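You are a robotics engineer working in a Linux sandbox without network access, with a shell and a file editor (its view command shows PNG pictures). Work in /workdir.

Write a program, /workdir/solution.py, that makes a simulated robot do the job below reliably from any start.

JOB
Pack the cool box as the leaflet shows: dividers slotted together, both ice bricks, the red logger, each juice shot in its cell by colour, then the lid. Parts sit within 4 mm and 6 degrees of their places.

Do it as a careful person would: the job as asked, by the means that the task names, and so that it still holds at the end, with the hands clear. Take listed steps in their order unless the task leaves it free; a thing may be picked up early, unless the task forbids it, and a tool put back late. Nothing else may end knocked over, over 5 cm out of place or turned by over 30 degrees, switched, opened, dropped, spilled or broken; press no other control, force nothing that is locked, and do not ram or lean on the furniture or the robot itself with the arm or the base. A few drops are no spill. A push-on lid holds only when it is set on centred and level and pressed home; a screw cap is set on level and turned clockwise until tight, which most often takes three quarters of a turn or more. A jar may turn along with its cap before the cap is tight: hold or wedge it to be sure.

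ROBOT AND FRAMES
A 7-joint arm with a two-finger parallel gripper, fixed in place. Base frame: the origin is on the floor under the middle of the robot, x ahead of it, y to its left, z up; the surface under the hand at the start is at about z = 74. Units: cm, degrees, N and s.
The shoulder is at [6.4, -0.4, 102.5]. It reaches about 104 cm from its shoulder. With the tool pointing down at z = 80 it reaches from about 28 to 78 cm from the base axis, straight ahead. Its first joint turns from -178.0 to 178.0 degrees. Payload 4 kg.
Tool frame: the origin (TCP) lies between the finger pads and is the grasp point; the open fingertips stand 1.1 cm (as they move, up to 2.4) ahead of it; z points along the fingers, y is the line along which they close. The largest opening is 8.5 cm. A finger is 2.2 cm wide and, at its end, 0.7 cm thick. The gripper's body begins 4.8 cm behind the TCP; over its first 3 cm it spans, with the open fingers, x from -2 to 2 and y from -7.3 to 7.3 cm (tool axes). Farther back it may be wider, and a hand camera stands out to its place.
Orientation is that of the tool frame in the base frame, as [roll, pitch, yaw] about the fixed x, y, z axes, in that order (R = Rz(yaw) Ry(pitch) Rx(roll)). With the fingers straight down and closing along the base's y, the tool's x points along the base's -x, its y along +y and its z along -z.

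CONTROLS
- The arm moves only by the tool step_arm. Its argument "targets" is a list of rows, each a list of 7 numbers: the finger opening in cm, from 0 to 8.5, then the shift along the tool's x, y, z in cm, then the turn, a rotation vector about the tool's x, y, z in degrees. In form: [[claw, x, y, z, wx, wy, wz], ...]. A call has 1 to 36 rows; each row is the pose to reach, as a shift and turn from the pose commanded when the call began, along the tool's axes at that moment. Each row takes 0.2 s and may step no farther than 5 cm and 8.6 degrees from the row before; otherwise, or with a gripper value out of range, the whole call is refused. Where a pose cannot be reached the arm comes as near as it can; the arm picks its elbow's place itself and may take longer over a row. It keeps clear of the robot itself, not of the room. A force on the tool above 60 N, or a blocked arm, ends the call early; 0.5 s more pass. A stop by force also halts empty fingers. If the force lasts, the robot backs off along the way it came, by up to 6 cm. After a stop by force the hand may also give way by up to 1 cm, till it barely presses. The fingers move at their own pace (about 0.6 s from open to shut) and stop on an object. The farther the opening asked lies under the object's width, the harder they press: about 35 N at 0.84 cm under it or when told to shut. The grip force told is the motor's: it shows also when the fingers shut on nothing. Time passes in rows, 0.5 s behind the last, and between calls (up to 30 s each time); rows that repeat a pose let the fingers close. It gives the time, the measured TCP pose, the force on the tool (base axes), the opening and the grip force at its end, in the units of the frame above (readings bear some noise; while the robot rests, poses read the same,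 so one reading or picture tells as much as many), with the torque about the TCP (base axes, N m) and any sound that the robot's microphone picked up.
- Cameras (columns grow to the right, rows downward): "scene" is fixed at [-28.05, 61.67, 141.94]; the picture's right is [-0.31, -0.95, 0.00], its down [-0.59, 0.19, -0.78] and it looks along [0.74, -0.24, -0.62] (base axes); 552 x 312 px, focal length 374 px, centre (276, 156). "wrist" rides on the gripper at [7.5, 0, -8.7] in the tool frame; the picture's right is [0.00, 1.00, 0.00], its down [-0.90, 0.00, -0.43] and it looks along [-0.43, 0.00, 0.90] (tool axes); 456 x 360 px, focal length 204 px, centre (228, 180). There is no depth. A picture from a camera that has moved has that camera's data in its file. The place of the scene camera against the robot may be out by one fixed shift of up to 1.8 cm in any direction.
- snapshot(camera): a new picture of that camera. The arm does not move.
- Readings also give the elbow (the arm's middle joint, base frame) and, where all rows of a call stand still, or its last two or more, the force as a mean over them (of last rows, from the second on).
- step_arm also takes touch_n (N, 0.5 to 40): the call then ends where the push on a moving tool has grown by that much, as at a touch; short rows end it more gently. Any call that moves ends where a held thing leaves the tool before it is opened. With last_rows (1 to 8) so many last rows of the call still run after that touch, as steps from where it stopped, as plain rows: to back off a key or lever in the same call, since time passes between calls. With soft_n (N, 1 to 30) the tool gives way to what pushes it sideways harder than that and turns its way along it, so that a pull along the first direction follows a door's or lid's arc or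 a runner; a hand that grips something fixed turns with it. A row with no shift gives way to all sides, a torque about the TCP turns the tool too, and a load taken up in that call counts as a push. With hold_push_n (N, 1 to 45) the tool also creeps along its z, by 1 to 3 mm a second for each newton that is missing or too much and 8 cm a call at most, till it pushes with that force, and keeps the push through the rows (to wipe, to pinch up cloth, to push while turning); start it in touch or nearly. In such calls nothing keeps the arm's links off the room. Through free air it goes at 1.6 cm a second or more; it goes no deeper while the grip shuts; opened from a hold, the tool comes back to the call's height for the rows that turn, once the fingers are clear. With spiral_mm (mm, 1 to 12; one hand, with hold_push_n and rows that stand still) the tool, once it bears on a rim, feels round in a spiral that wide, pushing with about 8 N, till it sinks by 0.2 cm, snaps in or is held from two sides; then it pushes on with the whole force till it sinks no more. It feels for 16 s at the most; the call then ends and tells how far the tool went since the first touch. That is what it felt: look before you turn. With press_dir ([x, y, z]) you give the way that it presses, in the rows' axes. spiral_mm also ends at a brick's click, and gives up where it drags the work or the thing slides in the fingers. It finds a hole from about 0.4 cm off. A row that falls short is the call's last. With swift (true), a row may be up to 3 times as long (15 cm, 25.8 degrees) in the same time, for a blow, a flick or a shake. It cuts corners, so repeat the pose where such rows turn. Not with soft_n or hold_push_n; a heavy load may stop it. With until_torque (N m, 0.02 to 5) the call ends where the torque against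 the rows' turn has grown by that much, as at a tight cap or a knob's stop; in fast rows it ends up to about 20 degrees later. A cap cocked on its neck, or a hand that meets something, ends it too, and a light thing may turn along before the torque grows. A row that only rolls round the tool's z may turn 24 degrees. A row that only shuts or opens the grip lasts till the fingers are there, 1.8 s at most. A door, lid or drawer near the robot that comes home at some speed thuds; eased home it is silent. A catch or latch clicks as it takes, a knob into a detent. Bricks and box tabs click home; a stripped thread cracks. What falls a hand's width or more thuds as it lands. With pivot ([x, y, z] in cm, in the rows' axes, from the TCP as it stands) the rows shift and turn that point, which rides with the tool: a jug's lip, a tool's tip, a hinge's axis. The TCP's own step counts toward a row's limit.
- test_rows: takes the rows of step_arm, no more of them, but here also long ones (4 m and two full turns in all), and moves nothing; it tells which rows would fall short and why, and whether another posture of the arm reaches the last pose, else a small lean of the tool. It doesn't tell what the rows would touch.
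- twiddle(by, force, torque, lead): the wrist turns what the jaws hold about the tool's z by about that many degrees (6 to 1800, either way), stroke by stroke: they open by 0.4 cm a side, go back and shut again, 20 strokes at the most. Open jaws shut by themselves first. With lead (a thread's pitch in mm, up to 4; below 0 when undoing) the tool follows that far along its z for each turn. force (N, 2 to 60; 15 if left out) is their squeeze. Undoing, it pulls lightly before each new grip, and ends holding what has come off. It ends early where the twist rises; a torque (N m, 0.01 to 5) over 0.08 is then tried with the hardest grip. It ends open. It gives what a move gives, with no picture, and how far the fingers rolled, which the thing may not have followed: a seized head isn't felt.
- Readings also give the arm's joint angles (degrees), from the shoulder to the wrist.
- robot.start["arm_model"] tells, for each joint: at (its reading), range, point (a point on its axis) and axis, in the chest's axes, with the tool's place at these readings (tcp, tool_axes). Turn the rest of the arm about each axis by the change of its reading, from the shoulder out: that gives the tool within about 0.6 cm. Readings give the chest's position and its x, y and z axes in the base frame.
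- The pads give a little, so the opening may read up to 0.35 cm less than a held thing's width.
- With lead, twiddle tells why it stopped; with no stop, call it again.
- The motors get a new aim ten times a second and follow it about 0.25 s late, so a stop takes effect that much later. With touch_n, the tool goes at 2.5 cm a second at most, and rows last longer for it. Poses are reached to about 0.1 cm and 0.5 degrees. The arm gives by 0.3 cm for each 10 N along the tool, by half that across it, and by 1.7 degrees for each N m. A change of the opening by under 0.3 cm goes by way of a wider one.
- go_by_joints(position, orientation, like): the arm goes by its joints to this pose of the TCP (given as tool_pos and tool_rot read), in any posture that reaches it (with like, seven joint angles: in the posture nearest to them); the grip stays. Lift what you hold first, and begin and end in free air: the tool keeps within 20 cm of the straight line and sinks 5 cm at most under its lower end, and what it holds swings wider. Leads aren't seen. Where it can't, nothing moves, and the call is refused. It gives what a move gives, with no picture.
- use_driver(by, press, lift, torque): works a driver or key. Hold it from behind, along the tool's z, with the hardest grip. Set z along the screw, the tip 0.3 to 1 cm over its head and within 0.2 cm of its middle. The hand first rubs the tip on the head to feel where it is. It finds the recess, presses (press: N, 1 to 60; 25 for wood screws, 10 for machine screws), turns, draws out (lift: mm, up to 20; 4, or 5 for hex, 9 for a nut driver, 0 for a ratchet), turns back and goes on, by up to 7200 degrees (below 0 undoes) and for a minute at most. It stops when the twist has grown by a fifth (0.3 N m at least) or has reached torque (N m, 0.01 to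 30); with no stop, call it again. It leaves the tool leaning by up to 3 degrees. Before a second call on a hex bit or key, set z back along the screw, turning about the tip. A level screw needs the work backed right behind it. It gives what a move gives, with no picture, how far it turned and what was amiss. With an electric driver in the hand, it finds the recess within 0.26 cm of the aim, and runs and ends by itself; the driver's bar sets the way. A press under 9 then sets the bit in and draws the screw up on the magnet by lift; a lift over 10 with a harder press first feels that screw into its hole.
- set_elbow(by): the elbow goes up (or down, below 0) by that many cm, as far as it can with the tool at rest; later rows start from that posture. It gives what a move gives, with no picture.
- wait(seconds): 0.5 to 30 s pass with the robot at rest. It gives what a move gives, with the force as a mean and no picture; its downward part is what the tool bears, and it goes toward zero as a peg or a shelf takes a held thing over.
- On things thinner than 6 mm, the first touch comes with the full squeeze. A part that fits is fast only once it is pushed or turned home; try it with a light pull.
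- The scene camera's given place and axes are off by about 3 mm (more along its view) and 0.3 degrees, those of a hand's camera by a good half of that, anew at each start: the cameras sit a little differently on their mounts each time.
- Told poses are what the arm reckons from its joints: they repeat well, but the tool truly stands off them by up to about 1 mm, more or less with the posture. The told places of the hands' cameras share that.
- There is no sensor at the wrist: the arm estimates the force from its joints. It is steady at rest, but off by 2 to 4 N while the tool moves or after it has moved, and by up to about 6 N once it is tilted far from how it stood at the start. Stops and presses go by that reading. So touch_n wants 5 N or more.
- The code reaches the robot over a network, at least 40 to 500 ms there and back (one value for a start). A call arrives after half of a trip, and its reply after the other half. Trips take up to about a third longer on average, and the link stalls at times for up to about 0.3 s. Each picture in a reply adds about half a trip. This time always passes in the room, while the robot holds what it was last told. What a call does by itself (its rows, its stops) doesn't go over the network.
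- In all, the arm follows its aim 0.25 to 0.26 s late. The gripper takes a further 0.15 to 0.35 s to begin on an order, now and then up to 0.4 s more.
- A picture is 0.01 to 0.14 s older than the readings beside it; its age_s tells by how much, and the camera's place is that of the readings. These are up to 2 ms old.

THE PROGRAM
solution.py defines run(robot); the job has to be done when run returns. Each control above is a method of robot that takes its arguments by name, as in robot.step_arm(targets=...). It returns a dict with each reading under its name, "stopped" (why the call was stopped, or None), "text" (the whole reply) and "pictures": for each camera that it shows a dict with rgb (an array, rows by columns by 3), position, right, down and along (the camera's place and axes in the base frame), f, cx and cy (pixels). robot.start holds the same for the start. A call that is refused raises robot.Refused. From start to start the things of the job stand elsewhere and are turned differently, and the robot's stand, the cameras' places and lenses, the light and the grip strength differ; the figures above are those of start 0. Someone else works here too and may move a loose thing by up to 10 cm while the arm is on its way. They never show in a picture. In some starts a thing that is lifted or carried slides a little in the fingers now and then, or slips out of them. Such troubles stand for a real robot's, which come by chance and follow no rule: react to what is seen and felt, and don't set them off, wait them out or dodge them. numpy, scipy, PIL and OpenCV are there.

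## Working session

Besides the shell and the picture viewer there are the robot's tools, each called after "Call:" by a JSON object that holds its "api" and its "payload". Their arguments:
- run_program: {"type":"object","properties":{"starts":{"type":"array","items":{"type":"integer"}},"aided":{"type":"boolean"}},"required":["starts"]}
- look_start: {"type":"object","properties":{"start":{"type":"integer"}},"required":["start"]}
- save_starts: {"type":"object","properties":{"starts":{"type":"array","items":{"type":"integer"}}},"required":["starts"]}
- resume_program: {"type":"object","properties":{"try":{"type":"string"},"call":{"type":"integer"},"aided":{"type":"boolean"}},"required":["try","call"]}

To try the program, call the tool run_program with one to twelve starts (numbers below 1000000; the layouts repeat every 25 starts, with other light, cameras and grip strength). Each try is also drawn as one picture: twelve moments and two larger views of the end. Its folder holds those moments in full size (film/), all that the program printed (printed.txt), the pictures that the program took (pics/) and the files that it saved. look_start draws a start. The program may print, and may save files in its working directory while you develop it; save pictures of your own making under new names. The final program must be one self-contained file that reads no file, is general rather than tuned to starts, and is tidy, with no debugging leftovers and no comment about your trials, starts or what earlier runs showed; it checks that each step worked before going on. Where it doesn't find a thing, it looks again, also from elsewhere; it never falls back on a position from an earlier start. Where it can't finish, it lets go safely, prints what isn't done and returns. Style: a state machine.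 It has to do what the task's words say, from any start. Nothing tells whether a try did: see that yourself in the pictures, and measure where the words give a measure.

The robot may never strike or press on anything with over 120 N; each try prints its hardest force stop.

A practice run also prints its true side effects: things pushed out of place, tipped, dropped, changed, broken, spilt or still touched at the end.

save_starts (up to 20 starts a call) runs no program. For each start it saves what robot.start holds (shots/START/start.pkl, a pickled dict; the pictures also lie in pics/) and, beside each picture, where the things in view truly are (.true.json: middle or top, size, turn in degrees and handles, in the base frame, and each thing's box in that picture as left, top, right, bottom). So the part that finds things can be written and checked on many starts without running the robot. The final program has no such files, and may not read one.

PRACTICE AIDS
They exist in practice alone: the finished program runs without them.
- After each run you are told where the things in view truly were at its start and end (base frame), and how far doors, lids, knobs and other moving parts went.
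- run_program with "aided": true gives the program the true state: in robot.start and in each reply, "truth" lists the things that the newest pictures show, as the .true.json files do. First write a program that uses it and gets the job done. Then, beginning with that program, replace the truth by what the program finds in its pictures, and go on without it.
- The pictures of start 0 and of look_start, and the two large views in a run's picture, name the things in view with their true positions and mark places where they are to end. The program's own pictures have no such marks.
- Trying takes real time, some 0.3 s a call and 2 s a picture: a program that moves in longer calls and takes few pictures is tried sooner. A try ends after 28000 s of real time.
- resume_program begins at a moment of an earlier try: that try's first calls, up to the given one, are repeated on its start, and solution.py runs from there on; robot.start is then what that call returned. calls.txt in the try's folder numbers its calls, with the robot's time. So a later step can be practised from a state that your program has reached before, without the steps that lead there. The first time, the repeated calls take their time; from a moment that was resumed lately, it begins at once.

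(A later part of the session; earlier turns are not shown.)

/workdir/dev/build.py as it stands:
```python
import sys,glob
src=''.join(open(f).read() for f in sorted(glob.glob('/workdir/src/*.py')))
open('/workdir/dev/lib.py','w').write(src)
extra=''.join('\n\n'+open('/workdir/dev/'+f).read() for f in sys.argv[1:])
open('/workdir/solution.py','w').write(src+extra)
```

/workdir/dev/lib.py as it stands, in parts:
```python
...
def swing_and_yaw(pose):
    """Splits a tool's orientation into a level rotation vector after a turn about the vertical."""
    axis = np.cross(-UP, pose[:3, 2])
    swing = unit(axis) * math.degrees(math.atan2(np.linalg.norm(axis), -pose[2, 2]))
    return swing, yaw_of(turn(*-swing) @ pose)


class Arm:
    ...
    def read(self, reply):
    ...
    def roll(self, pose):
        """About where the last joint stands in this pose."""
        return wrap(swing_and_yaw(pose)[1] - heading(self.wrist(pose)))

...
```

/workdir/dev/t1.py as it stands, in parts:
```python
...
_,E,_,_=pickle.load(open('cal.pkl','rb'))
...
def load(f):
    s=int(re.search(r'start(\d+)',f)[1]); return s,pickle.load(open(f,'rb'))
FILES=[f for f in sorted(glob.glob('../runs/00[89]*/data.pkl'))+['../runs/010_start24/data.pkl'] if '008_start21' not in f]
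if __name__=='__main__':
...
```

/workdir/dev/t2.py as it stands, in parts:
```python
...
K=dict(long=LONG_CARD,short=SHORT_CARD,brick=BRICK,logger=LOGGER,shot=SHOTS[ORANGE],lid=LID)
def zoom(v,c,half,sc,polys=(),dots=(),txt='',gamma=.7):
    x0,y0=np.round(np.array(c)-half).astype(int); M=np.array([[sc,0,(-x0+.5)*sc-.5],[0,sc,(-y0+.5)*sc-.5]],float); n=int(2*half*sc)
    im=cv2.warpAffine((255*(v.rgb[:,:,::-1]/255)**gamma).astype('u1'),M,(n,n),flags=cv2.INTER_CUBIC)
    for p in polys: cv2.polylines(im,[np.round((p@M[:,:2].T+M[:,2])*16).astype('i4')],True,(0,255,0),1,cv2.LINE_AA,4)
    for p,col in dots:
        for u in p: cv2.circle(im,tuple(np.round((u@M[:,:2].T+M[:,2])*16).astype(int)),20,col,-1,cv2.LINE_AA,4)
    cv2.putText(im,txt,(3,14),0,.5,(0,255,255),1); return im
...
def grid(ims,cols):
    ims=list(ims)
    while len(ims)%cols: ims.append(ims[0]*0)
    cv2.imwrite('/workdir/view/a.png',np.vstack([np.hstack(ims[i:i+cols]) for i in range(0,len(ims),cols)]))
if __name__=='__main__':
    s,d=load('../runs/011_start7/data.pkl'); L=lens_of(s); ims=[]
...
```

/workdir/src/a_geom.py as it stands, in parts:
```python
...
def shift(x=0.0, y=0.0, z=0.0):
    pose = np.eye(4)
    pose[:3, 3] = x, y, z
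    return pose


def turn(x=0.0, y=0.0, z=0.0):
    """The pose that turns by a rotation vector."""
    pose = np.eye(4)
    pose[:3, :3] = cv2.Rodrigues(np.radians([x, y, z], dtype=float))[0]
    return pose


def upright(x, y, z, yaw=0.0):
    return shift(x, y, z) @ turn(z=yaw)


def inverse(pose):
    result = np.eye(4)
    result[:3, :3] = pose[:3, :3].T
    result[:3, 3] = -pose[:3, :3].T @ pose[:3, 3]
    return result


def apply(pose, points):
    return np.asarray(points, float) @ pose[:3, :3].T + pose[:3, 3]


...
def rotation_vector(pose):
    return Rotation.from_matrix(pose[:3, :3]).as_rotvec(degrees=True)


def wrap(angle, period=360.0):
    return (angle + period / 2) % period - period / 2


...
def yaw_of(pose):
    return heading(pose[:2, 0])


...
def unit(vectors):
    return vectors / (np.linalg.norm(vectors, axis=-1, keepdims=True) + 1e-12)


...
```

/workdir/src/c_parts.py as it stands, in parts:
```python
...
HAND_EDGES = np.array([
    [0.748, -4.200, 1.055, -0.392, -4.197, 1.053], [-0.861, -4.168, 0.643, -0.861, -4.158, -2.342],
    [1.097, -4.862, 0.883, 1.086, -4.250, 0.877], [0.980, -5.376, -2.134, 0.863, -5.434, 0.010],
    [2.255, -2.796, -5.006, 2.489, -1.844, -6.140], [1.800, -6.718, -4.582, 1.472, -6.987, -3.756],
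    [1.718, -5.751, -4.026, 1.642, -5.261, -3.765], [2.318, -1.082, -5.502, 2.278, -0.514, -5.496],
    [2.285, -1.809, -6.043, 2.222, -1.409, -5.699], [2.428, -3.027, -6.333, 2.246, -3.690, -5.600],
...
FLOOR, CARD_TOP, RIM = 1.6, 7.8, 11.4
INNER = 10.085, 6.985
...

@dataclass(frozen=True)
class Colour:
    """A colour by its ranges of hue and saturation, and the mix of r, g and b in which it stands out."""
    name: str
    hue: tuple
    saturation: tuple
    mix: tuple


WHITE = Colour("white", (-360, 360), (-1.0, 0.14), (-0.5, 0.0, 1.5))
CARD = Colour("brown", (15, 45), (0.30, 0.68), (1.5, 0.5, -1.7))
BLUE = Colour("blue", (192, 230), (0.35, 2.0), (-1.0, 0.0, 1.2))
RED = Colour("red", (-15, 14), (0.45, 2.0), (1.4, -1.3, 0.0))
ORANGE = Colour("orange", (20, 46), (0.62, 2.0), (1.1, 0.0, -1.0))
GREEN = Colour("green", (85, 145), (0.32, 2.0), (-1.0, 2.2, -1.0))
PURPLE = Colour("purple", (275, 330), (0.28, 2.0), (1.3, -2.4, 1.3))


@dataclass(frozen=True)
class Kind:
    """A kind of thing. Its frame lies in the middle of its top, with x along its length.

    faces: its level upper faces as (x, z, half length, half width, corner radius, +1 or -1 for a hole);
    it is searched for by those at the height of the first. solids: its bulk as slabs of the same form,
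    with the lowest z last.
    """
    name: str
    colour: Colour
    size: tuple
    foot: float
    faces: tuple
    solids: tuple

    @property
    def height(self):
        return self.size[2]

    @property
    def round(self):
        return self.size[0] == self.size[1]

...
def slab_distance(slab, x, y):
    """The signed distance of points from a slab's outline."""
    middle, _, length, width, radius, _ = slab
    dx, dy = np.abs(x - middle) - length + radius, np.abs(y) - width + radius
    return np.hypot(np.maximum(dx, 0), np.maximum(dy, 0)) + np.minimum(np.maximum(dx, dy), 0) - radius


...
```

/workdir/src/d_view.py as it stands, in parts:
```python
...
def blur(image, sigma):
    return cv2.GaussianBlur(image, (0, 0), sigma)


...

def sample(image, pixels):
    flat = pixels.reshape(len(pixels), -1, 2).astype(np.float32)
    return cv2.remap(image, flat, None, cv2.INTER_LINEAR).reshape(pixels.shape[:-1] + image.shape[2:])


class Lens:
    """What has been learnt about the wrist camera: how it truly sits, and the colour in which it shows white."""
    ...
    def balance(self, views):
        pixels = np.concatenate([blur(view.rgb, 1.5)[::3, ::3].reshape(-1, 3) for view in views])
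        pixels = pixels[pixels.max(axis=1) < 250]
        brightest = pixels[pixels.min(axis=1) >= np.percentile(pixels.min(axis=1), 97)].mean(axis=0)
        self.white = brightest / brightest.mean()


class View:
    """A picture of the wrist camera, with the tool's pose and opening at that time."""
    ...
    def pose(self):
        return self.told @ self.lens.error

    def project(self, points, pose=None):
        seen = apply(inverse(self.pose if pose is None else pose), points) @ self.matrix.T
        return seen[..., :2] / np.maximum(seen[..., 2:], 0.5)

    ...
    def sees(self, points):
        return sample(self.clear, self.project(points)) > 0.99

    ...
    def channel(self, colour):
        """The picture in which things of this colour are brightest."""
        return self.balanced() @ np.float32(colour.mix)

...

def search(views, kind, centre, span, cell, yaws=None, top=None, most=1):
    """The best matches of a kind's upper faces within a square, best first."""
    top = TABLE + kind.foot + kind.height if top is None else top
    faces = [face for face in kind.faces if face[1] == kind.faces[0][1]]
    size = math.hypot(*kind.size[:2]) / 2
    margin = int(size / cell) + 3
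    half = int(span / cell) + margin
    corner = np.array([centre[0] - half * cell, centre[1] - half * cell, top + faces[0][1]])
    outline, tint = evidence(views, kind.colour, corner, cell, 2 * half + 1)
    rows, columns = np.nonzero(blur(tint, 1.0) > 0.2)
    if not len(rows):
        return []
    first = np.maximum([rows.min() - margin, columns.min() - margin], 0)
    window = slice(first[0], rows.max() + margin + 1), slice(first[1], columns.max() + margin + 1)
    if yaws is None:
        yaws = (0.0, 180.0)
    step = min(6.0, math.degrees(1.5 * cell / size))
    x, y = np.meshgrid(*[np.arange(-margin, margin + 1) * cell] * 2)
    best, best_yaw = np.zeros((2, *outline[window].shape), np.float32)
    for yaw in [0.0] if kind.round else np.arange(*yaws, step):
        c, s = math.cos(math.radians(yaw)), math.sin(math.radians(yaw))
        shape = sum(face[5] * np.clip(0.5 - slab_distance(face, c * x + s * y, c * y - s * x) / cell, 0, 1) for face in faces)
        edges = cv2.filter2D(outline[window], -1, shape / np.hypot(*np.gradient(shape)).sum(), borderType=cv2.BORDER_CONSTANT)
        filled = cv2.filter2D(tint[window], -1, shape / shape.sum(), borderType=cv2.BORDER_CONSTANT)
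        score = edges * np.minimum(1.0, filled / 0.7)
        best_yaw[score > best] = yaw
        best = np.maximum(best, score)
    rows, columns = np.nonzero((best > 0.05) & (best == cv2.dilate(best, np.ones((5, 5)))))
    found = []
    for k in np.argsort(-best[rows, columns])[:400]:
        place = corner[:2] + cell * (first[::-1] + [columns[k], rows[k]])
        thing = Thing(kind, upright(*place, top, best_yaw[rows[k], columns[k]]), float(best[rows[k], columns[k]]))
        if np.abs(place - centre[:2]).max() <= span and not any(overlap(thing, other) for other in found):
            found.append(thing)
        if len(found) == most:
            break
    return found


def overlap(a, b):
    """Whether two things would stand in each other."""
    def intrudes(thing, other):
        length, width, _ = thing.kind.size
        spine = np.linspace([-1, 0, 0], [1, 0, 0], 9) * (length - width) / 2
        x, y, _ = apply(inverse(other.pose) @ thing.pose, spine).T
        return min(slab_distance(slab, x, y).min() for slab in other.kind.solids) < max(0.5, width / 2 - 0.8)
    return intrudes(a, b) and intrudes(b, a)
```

View /workdir/view/a.png

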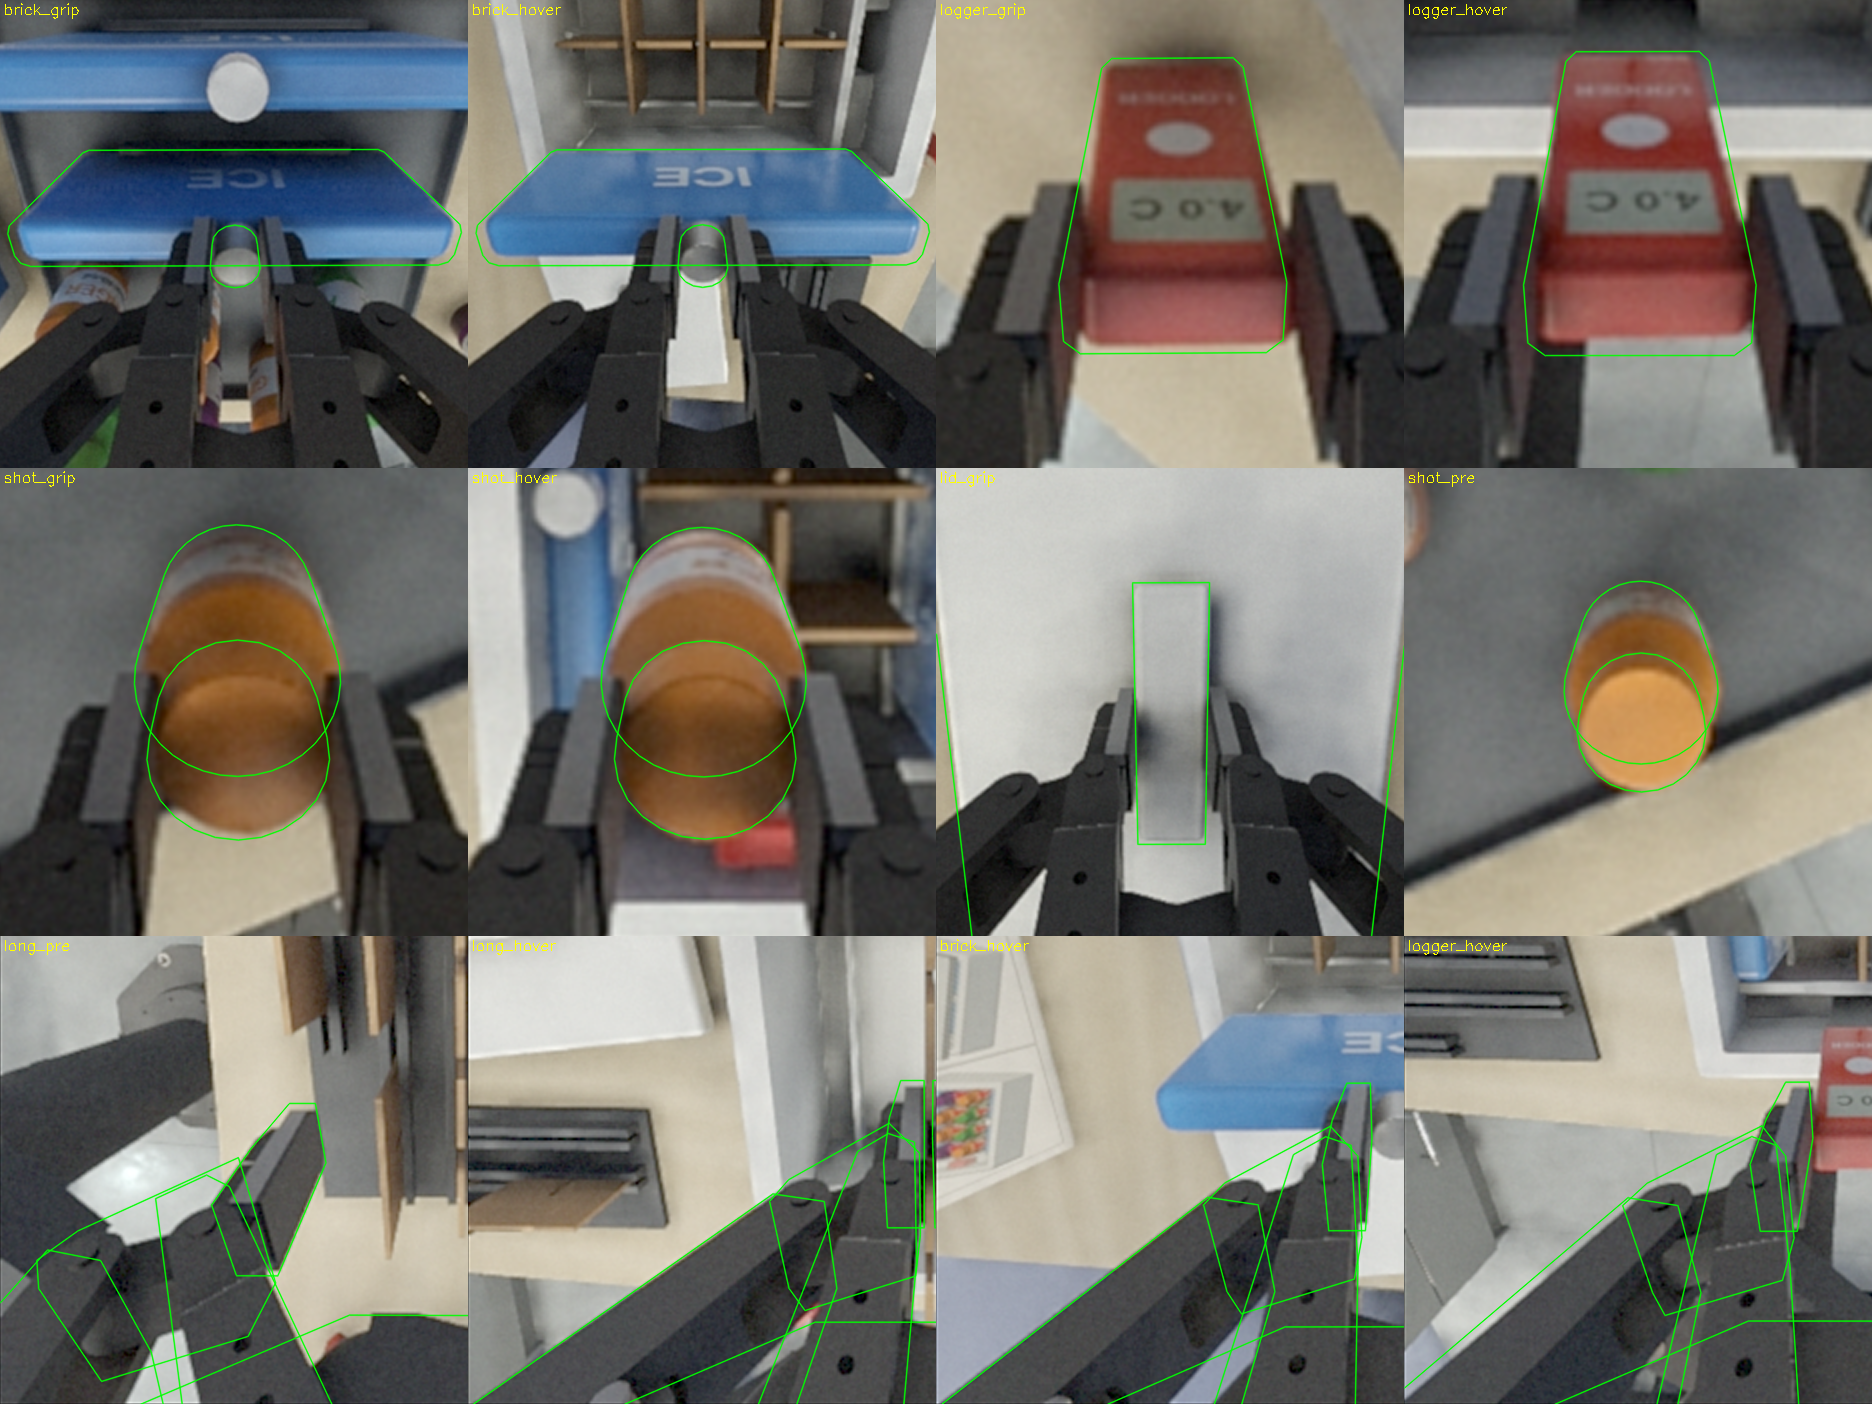

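```bash
cd /workdir && python3 - <<'E'
s=open('src/c_parts.py').read()
i=s.index('@dataclass(frozen=True)\nclass Kind'); 
s=s[:i]+'''@dataclass(frozen=True)
class Slab:
    """A block with rounded edges, or a cylinder. With sign -1 it stands for a hollow."""
    half_length: float
    half_width: float
    radius: float = 0.0
    top: float = 0.0
    depth: float = 0.0
    x: float = 0.0
    sign: float = 1.0

    def distance(self, x, y):
        """The signed distance of points from the outline."""
        dx, dy = np.abs(x - self.x) - self.half_length + self.radius, np.abs(y) - self.half_width + self.radius
        return np.hypot(np.maximum(dx, 0), np.maximum(dy, 0)) + np.minimum(np.maximum(dx, dy), 0) - self.radius

    @functools.cached_property
    def corners(self):
        bevel = min(self.radius, self.depth / 2) if self.radius < self.half_length else 0.0
        arc = np.linspace(0, math.pi / 2, 4 + int(3 * self.radius) if self.radius else 1)
        points = [(self.x + sx * (self.half_length - self.radius + r * math.cos(a)),
                   sy * (self.half_width - self.radius + r * math.sin(a)), z)
                  for b in np.linspace(0, math.pi / 2, 4) for r in [self.radius - bevel * (1 - math.cos(b))]
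                  for z in (self.top - bevel * (1 - math.sin(b)), self.top - self.depth + bevel * (1 - math.sin(b)))
                  for sx in (-1, 1) for sy in (-1, 1) for a in arc]
        return np.unique(np.round(points, 4), axis=0)


def cylinder(radius, top=0.0, depth=0.0):
    return Slab(radius, radius, radius, top, depth)


@dataclass(frozen=True, eq=False)
class Kind:
    """A kind of thing. Its frame lies in the middle of its top, with x along its length."""
    name: str
    colour: Colour
    size: tuple
    foot: float        # how far over the table it stands, about
    faces: tuple       # its level upper faces, by which it is searched for
    contours: tuple    # the slabs whose outlines show sharply
    solids: tuple      # its bulk

    @property
    def height(self):
        return self.size[2]

    @property
    def round(self):
        return self.size[0] == self.size[1]

    @functools.cached_property
    def corners(self):
        return np.concatenate([slab.corners for slab in self.solids])


def divider(name, length, tabs):
    tops = tuple(Slab(half, 0.15, x=x) for x, half in tabs)
    beyond = tuple(Slab(1.0, 0.15, x=side * (length / 2 + 1.3), sign=-1) for side in (-1, 1))
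    return Kind(name, CARD, (length, 0.3, 6.2), 0.8, tops + beyond, tops, (Slab(length / 2, 0.15, depth=6.2),))


def juice_shot(colour):
    return Kind(f"{colour.name} juice shot", colour, (3.8, 3.8, 8.5), 0.2, (cylinder(1.36),), (cylinder(1.36),),
                (cylinder(1.36, 0.0, 3.0), cylinder(1.9, -3.0, 5.5)))


OPENING = Slab(*INNER, sign=-1)
BRICK_BODY, BRICK_CAP = Slab(8.4, 1.0, 0.5, -1.4, 7.4), cylinder(0.85, 0.0, 1.4)
LOGGER_BODY = Slab(1.7, 0.8, 0.3, depth=8.2)

BOX = Kind("cool box", WHITE, (23.4, 17.2, RIM), 0.0, (Slab(11.45, 8.4, 0.3), OPENING), (OPENING,),
           (Slab(11.7, 8.6, 0.3, depth=RIM),))
LID = Kind("lid", WHITE, (23.4, 17.2, 4.3), 0.0, (Slab(11.55, 8.45, 0.3, -2.0),), (Slab(11.7, 8.6, 0.3, -2.0, 0.6),),
           (Slab(11.7, 8.6, 0.3, -2.0, 1.5), Slab(4.5, 1.2, depth=2.0)))
LONG_CARD = divider("long divider", 17.4, ((-6.815, 1.885), (-2.175, 1.6), (2.175, 1.6), (6.815, 1.885)))
SHORT_CARD = divider("short divider", 8.5, ((0.0, 4.25),))
BRICK = Kind("ice brick", BLUE, (16.8, 2.0, 8.8), 0.4, (Slab(8.3, 0.95, 0.5, -1.6),), (BRICK_BODY,), (BRICK_BODY, BRICK_CAP))
LOGGER = Kind("logger", RED, (3.4, 1.6, 8.2), 0.3, (Slab(1.65, 0.75, 0.25),), (LOGGER_BODY,), (LOGGER_BODY,))
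SHOTS = {colour: juice_shot(colour) for colour in (ORANGE, GREEN, PURPLE)}


@dataclass(eq=False)
class Thing:
    kind: Kind
    pose: np.ndarray
    score: float = 0.0

    @property
    def place(self):
        return self.pose[:3, 3]

    def distance(self, points):
        """The signed distance of points from the thing."""
        x, y, z = np.moveaxis(apply(inverse(self.pose), points), -1, 0)
        distances = []
        for slab in self.kind.solids:
            level, above = slab.distance(x, y), z - slab.top
            distances.append(np.hypot(np.maximum(level, 0), np.maximum(above, 0)) + np.minimum(np.maximum(level, above), 0))
        return np.min(distances, axis=0)

    def overlaps(self, other):
        """Whether the two would stand in each other."""
        def intrudes(a, b):
            length, width, _ = a.kind.size
            x, y, _ = apply(inverse(b.pose) @ a.pose, np.linspace([-1, 0, 0], [1, 0, 0], 15) * (length - width) / 2).T
            return min(slab.distance(x, y).min() for slab in b.kind.solids) < max(0.7, width / 2 - 1.0)
        return intrudes(self, other) or intrudes(other, self)
'''
s=s.replace('(1.5, 0.5, -1.7)','(1.5, 0.2, -1.9)')
open('src/c_parts.py','w').write(s)
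s=open('src/d_view.py').read()
s=s[:s.index('\n\ndef overlap(a, b)')]
s=s.replace("    faces = [face for face in kind.faces if face[1] == kind.faces[0][1]]\n","").replace("top + faces[0][1]","top + kind.faces[0].top").replace("margin = int(size / cell) + 3","margin = int(max(abs(face.x) + math.hypot(face.half_length, face.half_width) for face in kind.faces) / cell) + 3")
s=s.replace("""        shape = sum(face[5] * np.clip(0.5 - slab_distance(face, c * x + s * y, c * y - s * x) / cell, 0, 1) for face in faces)
        edges = cv2.filter2D(outline[window], -1, shape / np.hypot(*np.gradient(shape)).sum(), borderType=cv2.BORDER_CONSTANT)
        filled = cv2.filter2D(tint[window], -1, shape / shape.sum(), borderType=cv2.BORDER_CONSTANT)
""","""        shape = sum(face.sign * np.clip(0.5 - face.distance(c * x + s * y, c * y - s * x) / cell, 0, 1) for face in kind.faces)
        area = np.maximum(shape, 0)
        edges = cv2.filter2D(outline[window], -1, shape / np.hypot(*np.gradient(area)).sum(), borderType=cv2.BORDER_CONSTANT)
        filled = cv2.filter2D(tint[window], -1, area / area.sum(), borderType=cv2.BORDER_CONSTANT)
""").replace("most=1):","most=1, avoid=()):").replace("not any(overlap(thing, other) for other in found)","not any(thing.overlaps(other) for other in [*found, *avoid])")
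s=s.replace("def sample(image, pixels):","def sample(image, pixels, method=cv2.INTER_LINEAR):").replace("None, cv2.INTER_LINEAR).reshape","None, method).reshape")
open('src/d_view.py','w').write(s)
E
cat > src/e_fit.py <<'E'


# ------------------------------------------------------------------ fitting outlines

def small_move(numbers):
    return shift(*numbers[:3]) @ turn(*numbers[3:6])


def solve(residuals, start, spreads, noise, scale):
    """Robust least squares; each number is drawn toward zero according to its spread."""
    numbers, spreads = np.array(start, float), np.array(spreads, float)
    for _ in range(4):
        errors = residuals(numbers)
        slopes = np.array([residuals(numbers + 1e-4 * step) - errors for step in np.eye(len(numbers))]).T / 1e-4
        weights = 1 / (1 + (errors / scale) ** 2) / noise ** 2
        numbers -= np.linalg.solve(slopes.T @ (slopes * weights[:, None]) + np.diag(spreads ** -2),
                                   slopes.T @ (errors * weights) + numbers / spreads ** 2)
    return numbers


def contour_points(view, slab, pose):
    """Points along a slab's outline in its own frame, and the normals in the picture toward its brighter side."""
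    pixels = view.project(apply(pose, slab.corners))
    order = cv2.convexHull(pixels.astype(np.float32), returnPoints=False).ravel()
    points, normals = [], []
    for a, b in zip(order, np.roll(order, -1)):
        run = pixels[b] - pixels[a]
        count = int(min(np.linalg.norm(run) / 3.0 + 0.7, 120))
        parts = (np.arange(count)[:, None] + 0.5) / max(count, 1)
        points.append(slab.corners[a] + parts * (slab.corners[b] - slab.corners[a]))
        normals.append(np.tile(unit(run[::-1] * [-1, 1]) * slab.sign, (count, 1)))
    return np.concatenate(points), np.concatenate(normals)


def find_edges(image, pixels, normals, reach, least=0.04):
    """Where, along each normal, the image rises most steeply, and whether it clearly does."""
    steps = np.arange(-reach - 1.0, reach + 1.01, 0.25)
    aside = normals[:, None, None, ::-1] * [-1, 1] * np.array([-1.0, 0.0, 1.0])[:, None]
    spots = pixels[:, None, None] + normals[:, None, None] * steps[:, None, None] + aside
    profile = sample(image, spots, cv2.INTER_CUBIC).mean(axis=2)
    rise, steps = profile[:, 6:] - profile[:, :-6], steps[3:-3]
    peak = np.zeros(rise.shape, bool)
    peak[:, 1:-1] = (rise[:, 1:-1] >= rise[:, :-2]) & (rise[:, 1:-1] > rise[:, 2:]) & (rise[:, 1:-1] > least)
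    k = np.clip(np.argmax(peak * rise * (1 - 0.4 * (steps / (reach + 1)) ** 2), axis=1), 1, len(steps) - 2)
    before, at, after = (rise[np.arange(len(k)), k + d] for d in (-1, 0, 1))
    offset = steps[k] + np.clip(0.125 * (before - after) / (before - 2 * at + after - 1e-9), -0.25, 0.25)
    return pixels + normals * offset[:, None], peak.any(axis=1)


class Matches:
    """Points of a model with the edges that a picture shows near them."""

    def __init__(self, view, image, points, normals, pose, reach, masked=True):
        pixels = view.project(apply(pose, points))
        edges, good = find_edges(image, pixels, normals, reach)
        clear = view.sees(apply(pose, points)) if masked else np.ones(len(points), bool)
        good &= clear & (sample(view.clear, edges) > 0.99 if masked else True)
        self.view, self.sought = view, int(clear.sum())
        self.points, self.normals, self.edges = points[good], normals[good], edges[good]

    def errors(self, pose, camera=None):
        return ((self.view.project(apply(pose, self.points), camera) - self.edges) * self.normals).sum(axis=1)


def match_contours(view, image, contours, pose, reach):
    points, normals = map(np.concatenate, zip(*(contour_points(view, slab, pose) for slab in contours)))
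    return Matches(view, image, points, normals, pose, reach)


def fit(views, thing, spreads, frame=None, reaches=(4.0, 2.5, 1.5, 1.5), contours=None):
    """The thing, moved till its outlines lie on the edges in the pictures; its score is the share that do.

    spreads: how far it may shift along, and turn about, the axes of the frame (its own if none is given).
    """
    frame = thing.pose if frame is None else frame
    within = inverse(frame) @ thing.pose
    images = [blur(view.channel(thing.kind.colour), 0.6) for view in views]
    numbers = np.zeros(6)

    def errors(numbers):
        return np.concatenate([match.errors(frame @ small_move(numbers) @ within) for match in matches])

    for reach in reaches:
        matches = [match_contours(view, image, contours or thing.kind.contours, frame @ small_move(numbers) @ within, reach)
                   for view, image in zip(views, images)]
        count = sum(len(match.points) for match in matches)
        numbers = solve(errors, numbers, np.maximum(spreads, 1e-4), 0.25 * math.sqrt(1 + count / 20), max(0.4, reach / 3))
    share = (np.abs(errors(numbers)) < 0.8).sum() / max(12, sum(match.sought for match in matches))
    return Thing(thing.kind, frame @ small_move(numbers) @ within, share)


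def calibrate(lens, views, box=None):
    """Finds how the camera truly sits from where it shows the open fingers and, if given, the box's rim."""
    edges = np.concatenate([HAND_EDGES, (HAND_EDGES * [1, -1, 1])[:, ::-1]])
    points = np.linspace(edges[:, 0], edges[:, 1], 7, axis=1).reshape(-1, 3)
    runs = np.repeat(edges[:, 1] - edges[:, 0], 7, axis=0)
    dark = [np.minimum(blur(view.rgb.max(axis=2), 0.6), 255) / 255 for view in views]
    white = [blur(view.channel(WHITE), 0.6) for view in views]
    numbers = np.r_[lens.error[:3, 3], rotation_vector(lens.error), 0, 0, 0]

    def placed(numbers):
        return box.pose @ upright(numbers[6], numbers[7], 0.0, numbers[8])

    def errors(numbers):
        error = small_move(numbers)
        return np.concatenate([match.errors(match.view.tool, match.view.told @ error) for match in fingers]
                              + [match.errors(placed(numbers), match.view.told @ error) for match in rims])

    for reach in (3.0, 2.0, 1.5, 1.5) if box else (14.0, 8.0, 4.0, 3.0, 2.0):
        fingers, rims = [], []
        for view, image in zip(views, dark):
            run = view.project(apply(view.tool, points + 0.01 * runs)) - view.project(apply(view.tool, points))
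            match = Matches(view, image, points, unit(run[:, ::-1] * [1, -1]), view.tool, reach, masked=False)
            inside = sample(image, match.edges - 2.5 * match.normals) < 0.35 if len(match.edges) else []
            match.points, match.normals, match.edges = match.points[inside], match.normals[inside], match.edges[inside]
            fingers.append(match)
        if box:
            rims = [match_contours(view, image, BOX.contours, placed(numbers), reach) for view, image in zip(views, white)]
        numbers = solve(errors, numbers, [0.1, 0.1, 0.16, 0.2, 0.2, 0.2, 1.0, 1.0, 3.0], 2.0, max(0.3, reach / 4))
        lens.error = small_move(numbers)
    return box and Thing(BOX, placed(numbers), box.score)
E
python3 dev/build.py; cd dev; cat > t3.py <<'E'
from t1 import *
BA=pickle.load(open('ba.pkl','rb'))
for f in FILES+sorted(glob.glob('../runs/011*/data.pkl')):
    s,d=load(f); L=Lens(); rs=[r for r in d['recs'] if r['name'][:3] in('sur','box')]; vs=[View(L,r['pic'],r['pose'],r['width']) for r in rs]; L.balance(vs[:3])
    b=[t for t in d['start']['truth'] if 'cool box' in t['name']][0]; t0=time.time()
    calibrate(L,vs[:3]); e0=np.r_[L.error[:3,3],-rotation_vector(L.error)]
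    B=search(vs[:3],BOX,np.array(b['centre']),3,.25)[0]; B=calibrate(L,vs,B); e1=np.r_[L.error[:3,3],-rotation_vector(L.error)]
    F=[fit([v],B,[1,1,0,0,0,3]) for v in vs[3:]]; D=np.array([np.r_[(inverse(B.pose)@x.pose)[:2,3],yaw_of(inverse(B.pose)@x.pose)] for x in F])
    print(s,e0-E[s],e1-E[s],(BA[s][5:]-e1) if s in BA else '',B.place[:2]-b['centre'][:2],np.abs(D).max(0),round(min(x.score for x in F),2),round(time.time()-t0,1))
E
python3 t3.py
```

```text
1 [ 0.03 -0.09 -0.01  0.21 -0.09  0.02] [-0.01 -0.09 -0.05  0.15 -0.17  0.05] [-0.04  0.06 -0.05 -0.09 -0.06 -0.01] [0.   0.06] [0.02 0.02 0.12] 0.99 1.5
14 [ 0.02 -0.02 -0.01 -0.07  0.07 -0.06] [ 0.   -0.04 -0.    0.01 -0.01  0.01] [ 0.01  0.02  0.03 -0.04 -0.01  0.08] [0.06 0.04] [0.03 0.02 0.09] 1.0 1.5
10 [-0.   -0.05  0.01  0.22  0.02  0.  ] [-0.02 -0.06  0.    0.37 -0.12 -0.04] [-0.01  0.04 -0.03 -0.04 -0.01 -0.02] [ 0.04 -0.05] [0.03 0.01 0.07] 0.99 1.4
11 [ 0.03  0.03  0.01 -0.16 -0.09 -0.25] [ 0.04  0.01 -0.07 -0.21  0.02 -0.05] [-0.05 -0.   -0.02  0.02 -0.05  0.  ] [0.07 0.12] [0.04 0.02 0.07] 0.98 1.4
16 [ 0.02 -0.03 -0.02  0.    0.07  0.03] [-0.01 -0.07 -0.03  0.23 -0.09  0.1 ] [-0.01  0.08 -0.06 -0.13 -0.02  0.02] [-0.07  0.03] [0.02 0.03 0.11] 0.92 1.6
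18 [ 0.01 -0.    0.02 -0.11 -0.05  0.05] [ 0.01 -0.01 -0.   -0.1  -0.03  0.06] [ 0.05  0.07 -0.08 -0.12  0.1   0.04] [0.02 0.03] [0.02 0.03 0.07] 0.98 1.5
21 [ 0.03 -0.01 -0.   -0.09 -0.13  0.07] [ 0.   -0.01 -0.04 -0.11 -0.21  0.09] [-0.03  0.12 -0.03 -0.22 -0.02  0.01] [-0.03 -0.13] [0.05 0.03 0.33] 0.61 1.4
24 [ 0.01 -0.11 -0.03 -0.01 -0.02  0.04] [-0.01 -0.16 -0.05  0.39 -0.11  0.08] [-0.02  0.1  -0.08 -0.15 -0.05  0.02] [-0.   -0.02] [0.05 0.03 0.19] 0.86 1.4
4 [ 0.01 -0.09  0.02  0.03  0.08  0.01] [ 0.01 -0.06  0.02  0.15  0.09  0.05] [ 0.03  0.1  -0.06 -0.13  0.07  0.07] [ 0.03 -0.07] [0.08 0.06 0.19] 0.85 1.4
7 [-0.04 -0.08  0.03  0.15 -0.06 -0.03] [-0.07 -0.12 -0.06  0.33 -0.19  0.02] [ 0.04  0.12 -0.08 -0.22  0.04  0.06] [ 0.03 -0.02] [0.05 0.02 0.04] 0.93 1.3
24 [ 0.03 -0.1  -0.02 -0.   -0.03  0.05] [ 0.01 -0.15 -0.01  0.41 -0.08  0.07] [-0.05  0.08 -0.12 -0.17 -0.08  0.03] [-0.03 -0.04] [0.04 0.02 0.08] 0.82 1.3
14 [-0.01 -0.02  0.01  0.    0.08 -0.02] [-0.02 -0.01  0.   -0.07 -0.05  0.04] [ 0.03 -0.    0.03  0.04  0.02  0.04] [0.07 0.06] [0.01 0.01 0.05] 1.0 1.2
4 [ 0.01 -0.07  0.02  0.03  0.07  0.  ] [ 0.01 -0.08  0.02  0.17  0.07  0.03] [ 0.03  0.12 -0.06 -0.15  0.08  0.08] [-0.02 -0.05] [0.06 0.01 0.08] 0.92 1.2
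7 [-0.04 -0.08  0.02  0.12 -0.06  0.01] [-0.07 -0.12 -0.01  0.33 -0.21  0.01] [ 0.04  0.13 -0.12 -0.22  0.06  0.08] [ 0.02 -0.03] [0.01 0.02 0.14] 0.82 1.3
```

```bash
cd /workdir/dev; cat > t4.py <<'E'
from t2 import *
COL=dict(orange=ORANGE,green=GREEN,purple=PURPLE)
def calibrated(d):
    L=Lens(); rs=[r for r in d['recs'] if r['name'][:3] in('sur','box')]; vs=[View(L,r['pic'],r['pose'],r['width']) for r in rs]; L.balance(vs[:3])
    b=[t for t in d['start']['truth'] if 'cool box' in t['name']][0]
    calibrate(L,vs[:3]); B=search(vs[:3],BOX,np.array(b['centre']),3,.25)[0]; return L,calibrate(L,vs,B)
if __name__=='__main__':
  for f in ['../runs/010_start24/data.pkl']+sorted(glob.glob('../runs/011*/data.pkl')):
    s,d=load(f); L,B=calibrated(d); print(s)
    for i,r in enumerate(d['recs']):
        k,_,st=r['name'].partition('_')
        if st!='pre' or 'grip' not in d['recs'][i+1]['name'] or (k=='shot' and i>58): continue
        O=r['O']; u=[t for t in r['truth'] if k in t['name'] and np.linalg.norm(t['centre'][:2]-O[:2,3])<1]
        if not u: continue
        kind=K[k] if k!='shot' else SHOTS[COL[u[0]['name'].split()[0]]]
        v=View(L,r['pic'],r['pose'],r['width']); t0=time.time(); F=search([v],kind,O[:3,3],6,.125,most=5); t1=time.time()-t0
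        x=min(F,key=lambda x:np.linalg.norm(x.place-O[:3,3])); y=fit([v],x,[1,1,.001,0,0,5]); z=fit([v],x,[1,1,.4,0,0,5])
        def df(x): return np.r_[upright(0,0,0,-swing_and_yaw(r['pose'])[1])[:3,:3]@(x.place-O[:3,3]),wrap(yaw_of(x.pose)-yaw_of(O),180)*(not kind.round)]
        print(f'{k:7s}',df(x),df(y),df(z),f'{y.score:.2f} {z.score:.2f}',F.index(x),np.array([q.score for q in F[:3]]),round(t1,1))
E
python3 t4.py
```

```text
24
long    [ 0.    0.    0.   -0.18] [-0.02  0.02  0.    0.05] [-0.    0.02  0.04  0.04] 0.86 0.86 0 [0.82 0.58 0.06] 3.3
short   [ 0.28  0.01  0.   -1.32] [ 0.13  0.06  0.   -0.21] [ 0.15  0.06  0.03 -0.2 ] 0.84 0.84 0 [0.71 0.05] 1.1
short   [ 0.17  0.06  0.   -1.32] [0.1  0.08 0.   0.08] [0.18 0.08 0.21 0.08] 0.95 0.92 0 [0.78 0.74] 0.7
short   [ 0.17  0.06  0.   -1.32] [ 0.07  0.1   0.   -0.37] [ 0.26  0.11  0.32 -0.31] 0.84 0.85 0 [0.67 0.07] 0.6
brick   [ 0.09 -0.09  0.   -0.38] [ 0.02 -0.13 -0.    0.04] [-0.1  -0.05 -0.24 -0.02] 0.57 0.71 1 [0.87 0.72] 1.6
brick   [ 0.09 -0.09  0.   -0.38] [ 0.04 -0.15 -0.   -0.22] [-0.03 -0.07 -0.28  0.01] 0.77 0.97 0 [0.73] 1.6
logger  [ 0.25  0.03  0.3  -0.46] [ 0.23 -0.09  0.3   0.22] [-0.18 -0.01 -0.4   0.2 ] 0.52 0.86 0 [0.85 0.19] 0.1
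shot    [ 0.   0.  -0.2 -0. ] [ 0.02 -0.03 -0.2  -0.  ] [-0.05 -0.03 -0.39 -0.  ] 0.93 0.93 0 [0.85] 0.0
shot    [ 0.   0.   0.2 -0. ] [ 0.09 -0.02  0.2  -0.  ] [-0.01 -0.02 -0.08 -0.  ] 0.96 0.96 0 [0.84] 0.0
shot    [-0.06 -0.11 -0.2   0.  ] [ 0.  -0.1 -0.2 -0. ] [ 0.07 -0.1  -0.    0.  ] 0.93 0.96 0 [0.87 0.87] 0.0
14
long    [ 0.18 -0.01  0.    0.51] [ 0.02 -0.05 -0.    0.39] [ 0.02 -0.05 -0.02  0.39] 0.93 0.93 0 [0.78 0.58 0.26] 3.2
short   [ 0.    0.    0.   -0.06] [-0.02  0.03  0.    0.33] [-0.    0.03  0.04  0.32] 0.83 0.84 0 [0.7] 0.7
short   [ 0.    0.    0.   -0.06] [0.02 0.01 0.   0.21] [0.1  0.01 0.22 0.2 ] 0.91 0.89 0 [0.77 0.74] 0.6
short   [ 0.18 -0.01  0.    2.47] [ 0.05 -0.02  0.    0.33] [ 0.22 -0.02  0.33  0.33] 0.95 0.95 0 [0.7] 0.6
brick   [ 0.09 -0.09  0.   -0.11] [ 0.08 -0.14 -0.   -0.13] [ 0.04 -0.12 -0.14 -0.12] 0.85 0.91 1 [0.88 0.75] 1.6
brick   [ 0.09 -0.09  0.   -0.11] [ 0.06 -0.07 -0.    0.03] [ 0.04 -0.09 -0.12  0.03] 0.93 0.96 0 [0.7] 1.9
logger  [0.37 0.06 0.3  3.77] [0.23 0.02 0.3  3.49] [-0.07  0.   -0.32  0.95] 0.63 1.00 0 [0.86 0.38] 0.1
shot    [ 0.   0.  -0.2  0. ] [ 0.03 -0.01 -0.2   0.  ] [ 0.07 -0.02 -0.08  0.  ] 0.93 0.93 0 [0.85] 0.0
shot    [ 0.28  0.03  0.2  -0.  ] [ 0.23 -0.01  0.2  -0.  ] [ 0.11 -0.01 -0.14 -0.  ] 1.00 1.00 0 [0.82] 0.0
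shot    [ 0.11 -0.06 -0.2   0.  ] [ 0.1  -0.09 -0.2   0.  ] [ 0.15 -0.08  0.    0.  ] 0.93 0.89 0 [0.86 0.86] 0.0
shot    [ 0.12 -0.04 -0.2  -0.  ] [ 0.11 -0.02 -0.2  -0.  ] [ 0.11 -0.02 -0.17 -0.  ] 0.82 0.82 0 [0.84] 0.0
lid     [ 0.    0.    0.   -0.11] [-0.06 -0.04  0.   -0.05] [-0.07 -0.04  0.02 -0.05] 0.98 0.98 0 [0.7] 7.0
4
long    [ 0.    0.    0.   -0.42] [-0.04  0.05 -0.    0.04] [-0.05  0.05 -0.03  0.04] 0.98 0.98 0 [0.77 0.58 0.26] 3.1
short   [0.62 0.09 0.   1.41] [0.62 0.06 0.   0.02] [0.62 0.06 0.26 0.02] 0.95 0.95 0 [0.61 0.07] 0.6
short   [0.09 0.09 0.   1.41] [-0.01  0.05  0.    0.09] [0.1  0.04 0.11 0.03] 1.00 1.00 0 [0.79 0.74] 0.6
short   [ 0.27 -0.09  0.    1.41] [ 0.13 -0.05  0.   -0.26] [ 0.16 -0.06  0.06 -0.26] 1.00 1.00 0 [0.71 0.07] 0.6
brick   [ 0.18  0.    0.   -0.38] [ 0.05 -0.   -0.   -0.4 ] [-0.06 -0.01 -0.3  -0.03] 0.57 0.95 1 [0.84 0.73] 1.6
brick   [ 0.09  0.09  0.   -0.38] [ 0.07 -0.08 -0.   -0.14] [-0.01  0.02 -0.26 -0.16] 0.79 0.95 0 [0.75] 1.6
logger  [ 0.28 -0.03  0.3  -1.92] [ 0.18 -0.06  0.3  -0.55] [-0.07 -0.05 -0.23 -0.09] 0.71 0.98 0 [0.85 0.25] 0.1
shot    [ 0.18 -0.02  0.2  -0.  ] [ 0.18  0.01  0.2  -0.  ] [-0.09  0.01 -0.6  -0.  ] 0.96 0.96 0 [0.85] 0.0
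shot    [ 0.12 -0.01  0.2   0.  ] [0.12 0.01 0.2  0.  ] [-0.    0.02 -0.18  0.  ] 0.96 0.96 0 [0.85 0.08] 0.0
shot    [ 0.   0.  -0.2  0. ] [-0.04  0.03 -0.2   0.  ] [-0.02  0.02 -0.14  0.  ] 0.93 0.93 0 [0.85 0.06] 0.0
shot    [ 0.   0.  -0.2  0. ] [-0.06 -0.01 -0.2   0.  ] [-0.04 -0.01 -0.13  0.  ] 0.96 0.96 1 [0.88 0.86] 0.0
lid     [-0.02  0.18  0.   -0.27] [-0.05  0.15 -0.   -0.26] [-0.03  0.16 -0.1  -0.24] 0.78 0.97 0 [0.72] 5.6
7
long    [0.1  0.08 0.   0.75] [0.06 0.08 0.   0.29] [0.05 0.07 0.1  0.31] 0.65 0.69 0 [0.77 0.57 0.32] 3.2
short   [ 0.1   0.08  0.   -1.06] [0.11 0.11 0.   0.21] [0.19 0.11 0.15 0.21] 0.93 0.93 0 [0.72 0.16 0.08] 0.7
short   [0.19 0.16 0.   1.47] [0.09 0.15 0.   0.3 ] [0.17 0.15 0.14 0.29] 0.91 0.88 0 [0.73 0.7  0.17] 0.7
short   [0.1  0.08 0.   1.47] [0.09 0.09 0.   0.22] [0.26 0.09 0.38 0.16] 0.84 0.81 0 [0.71 0.11 0.11] 0.7
brick   [-0.09 -0.09  0.    0.62] [-0.03 -0.09 -0.    0.07] [-0.11 -0.06 -0.2   0.19] 0.76 0.83 1 [0.84 0.67] 1.9
brick   [ 0.09 -0.09  0.    0.62] [ 0.04 -0.06 -0.   -0.19] [-0.02 -0.01 -0.21  0.01] 0.79 0.95 0 [0.74] 1.7
logger  [ 0.25 -0.03  0.3  -0.28] [ 0.19 -0.08  0.3   0.05] [-0.35 -0.   -0.62  0.14] 0.48 0.93 0 [0.84 0.34] 0.1
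shot    [ 0.   0.  -0.2  0. ] [ 0.01 -0.04 -0.2   0.  ] [ 0.01 -0.04 -0.2   0.  ] 1.00 1.00 0 [0.86] 0.0
shot    [ 0.   0.  -0.2  0. ] [-0.01 -0.03 -0.2   0.  ] [ 0.04 -0.03 -0.05  0.  ] 0.93 0.93 0 [0.85] 0.0
shot    [-0.11  0.06 -0.2   0.  ] [-0.06  0.02 -0.2   0.  ] [0.05 0.02 0.08 0.  ] 0.93 0.96 1 [0.87 0.87] 0.0
shot    [-0.11  0.06 -0.2   0.  ] [-0.07 -0.01 -0.2   0.  ] [-0.01 -0.01 -0.03  0.  ] 0.93 0.96 0 [0.86] 0.0
lid     [0.04 0.17 0.   0.23] [-0.05  0.12 -0.   -0.14] [-0.04  0.14 -0.07 -0.01] 0.79 0.96 0 [0.7] 6.1
```

```bash
cd /workdir/dev; cat > t5.py <<'E'
from t4 import *
ims=[]
for f,i in (('011_start4',11),('011_start7',6),('011_start7',21),('011_start14',11)):
    s,d=load(f'../runs/{f}/data.pkl'); L,B=calibrated(d); r=d['recs'][i]; v=View(L,r['pic'],r['pose'],r['width']); k=K[r['name'].split('_')[0]]; O=r['O']; c=v.project(O[:3,3]); h=78 if k is SHORT_CARD else 117
    ims.append(zoom(v,c,h,234/h,dots=[(v.project(apply(O,[[k.size[0]/2,.5,0],[-k.size[0]/2,.5,0]])),(0,255,0))],gamma=1))
    v.rgb=np.clip(v.channel(CARD)[...,None]*400+80,0,255)*np.ones(3); ims.append(zoom(v,c,h,234/h,gamma=1))
grid(ims,4)
E
python3 t5.py
```

```text
(no output)
```

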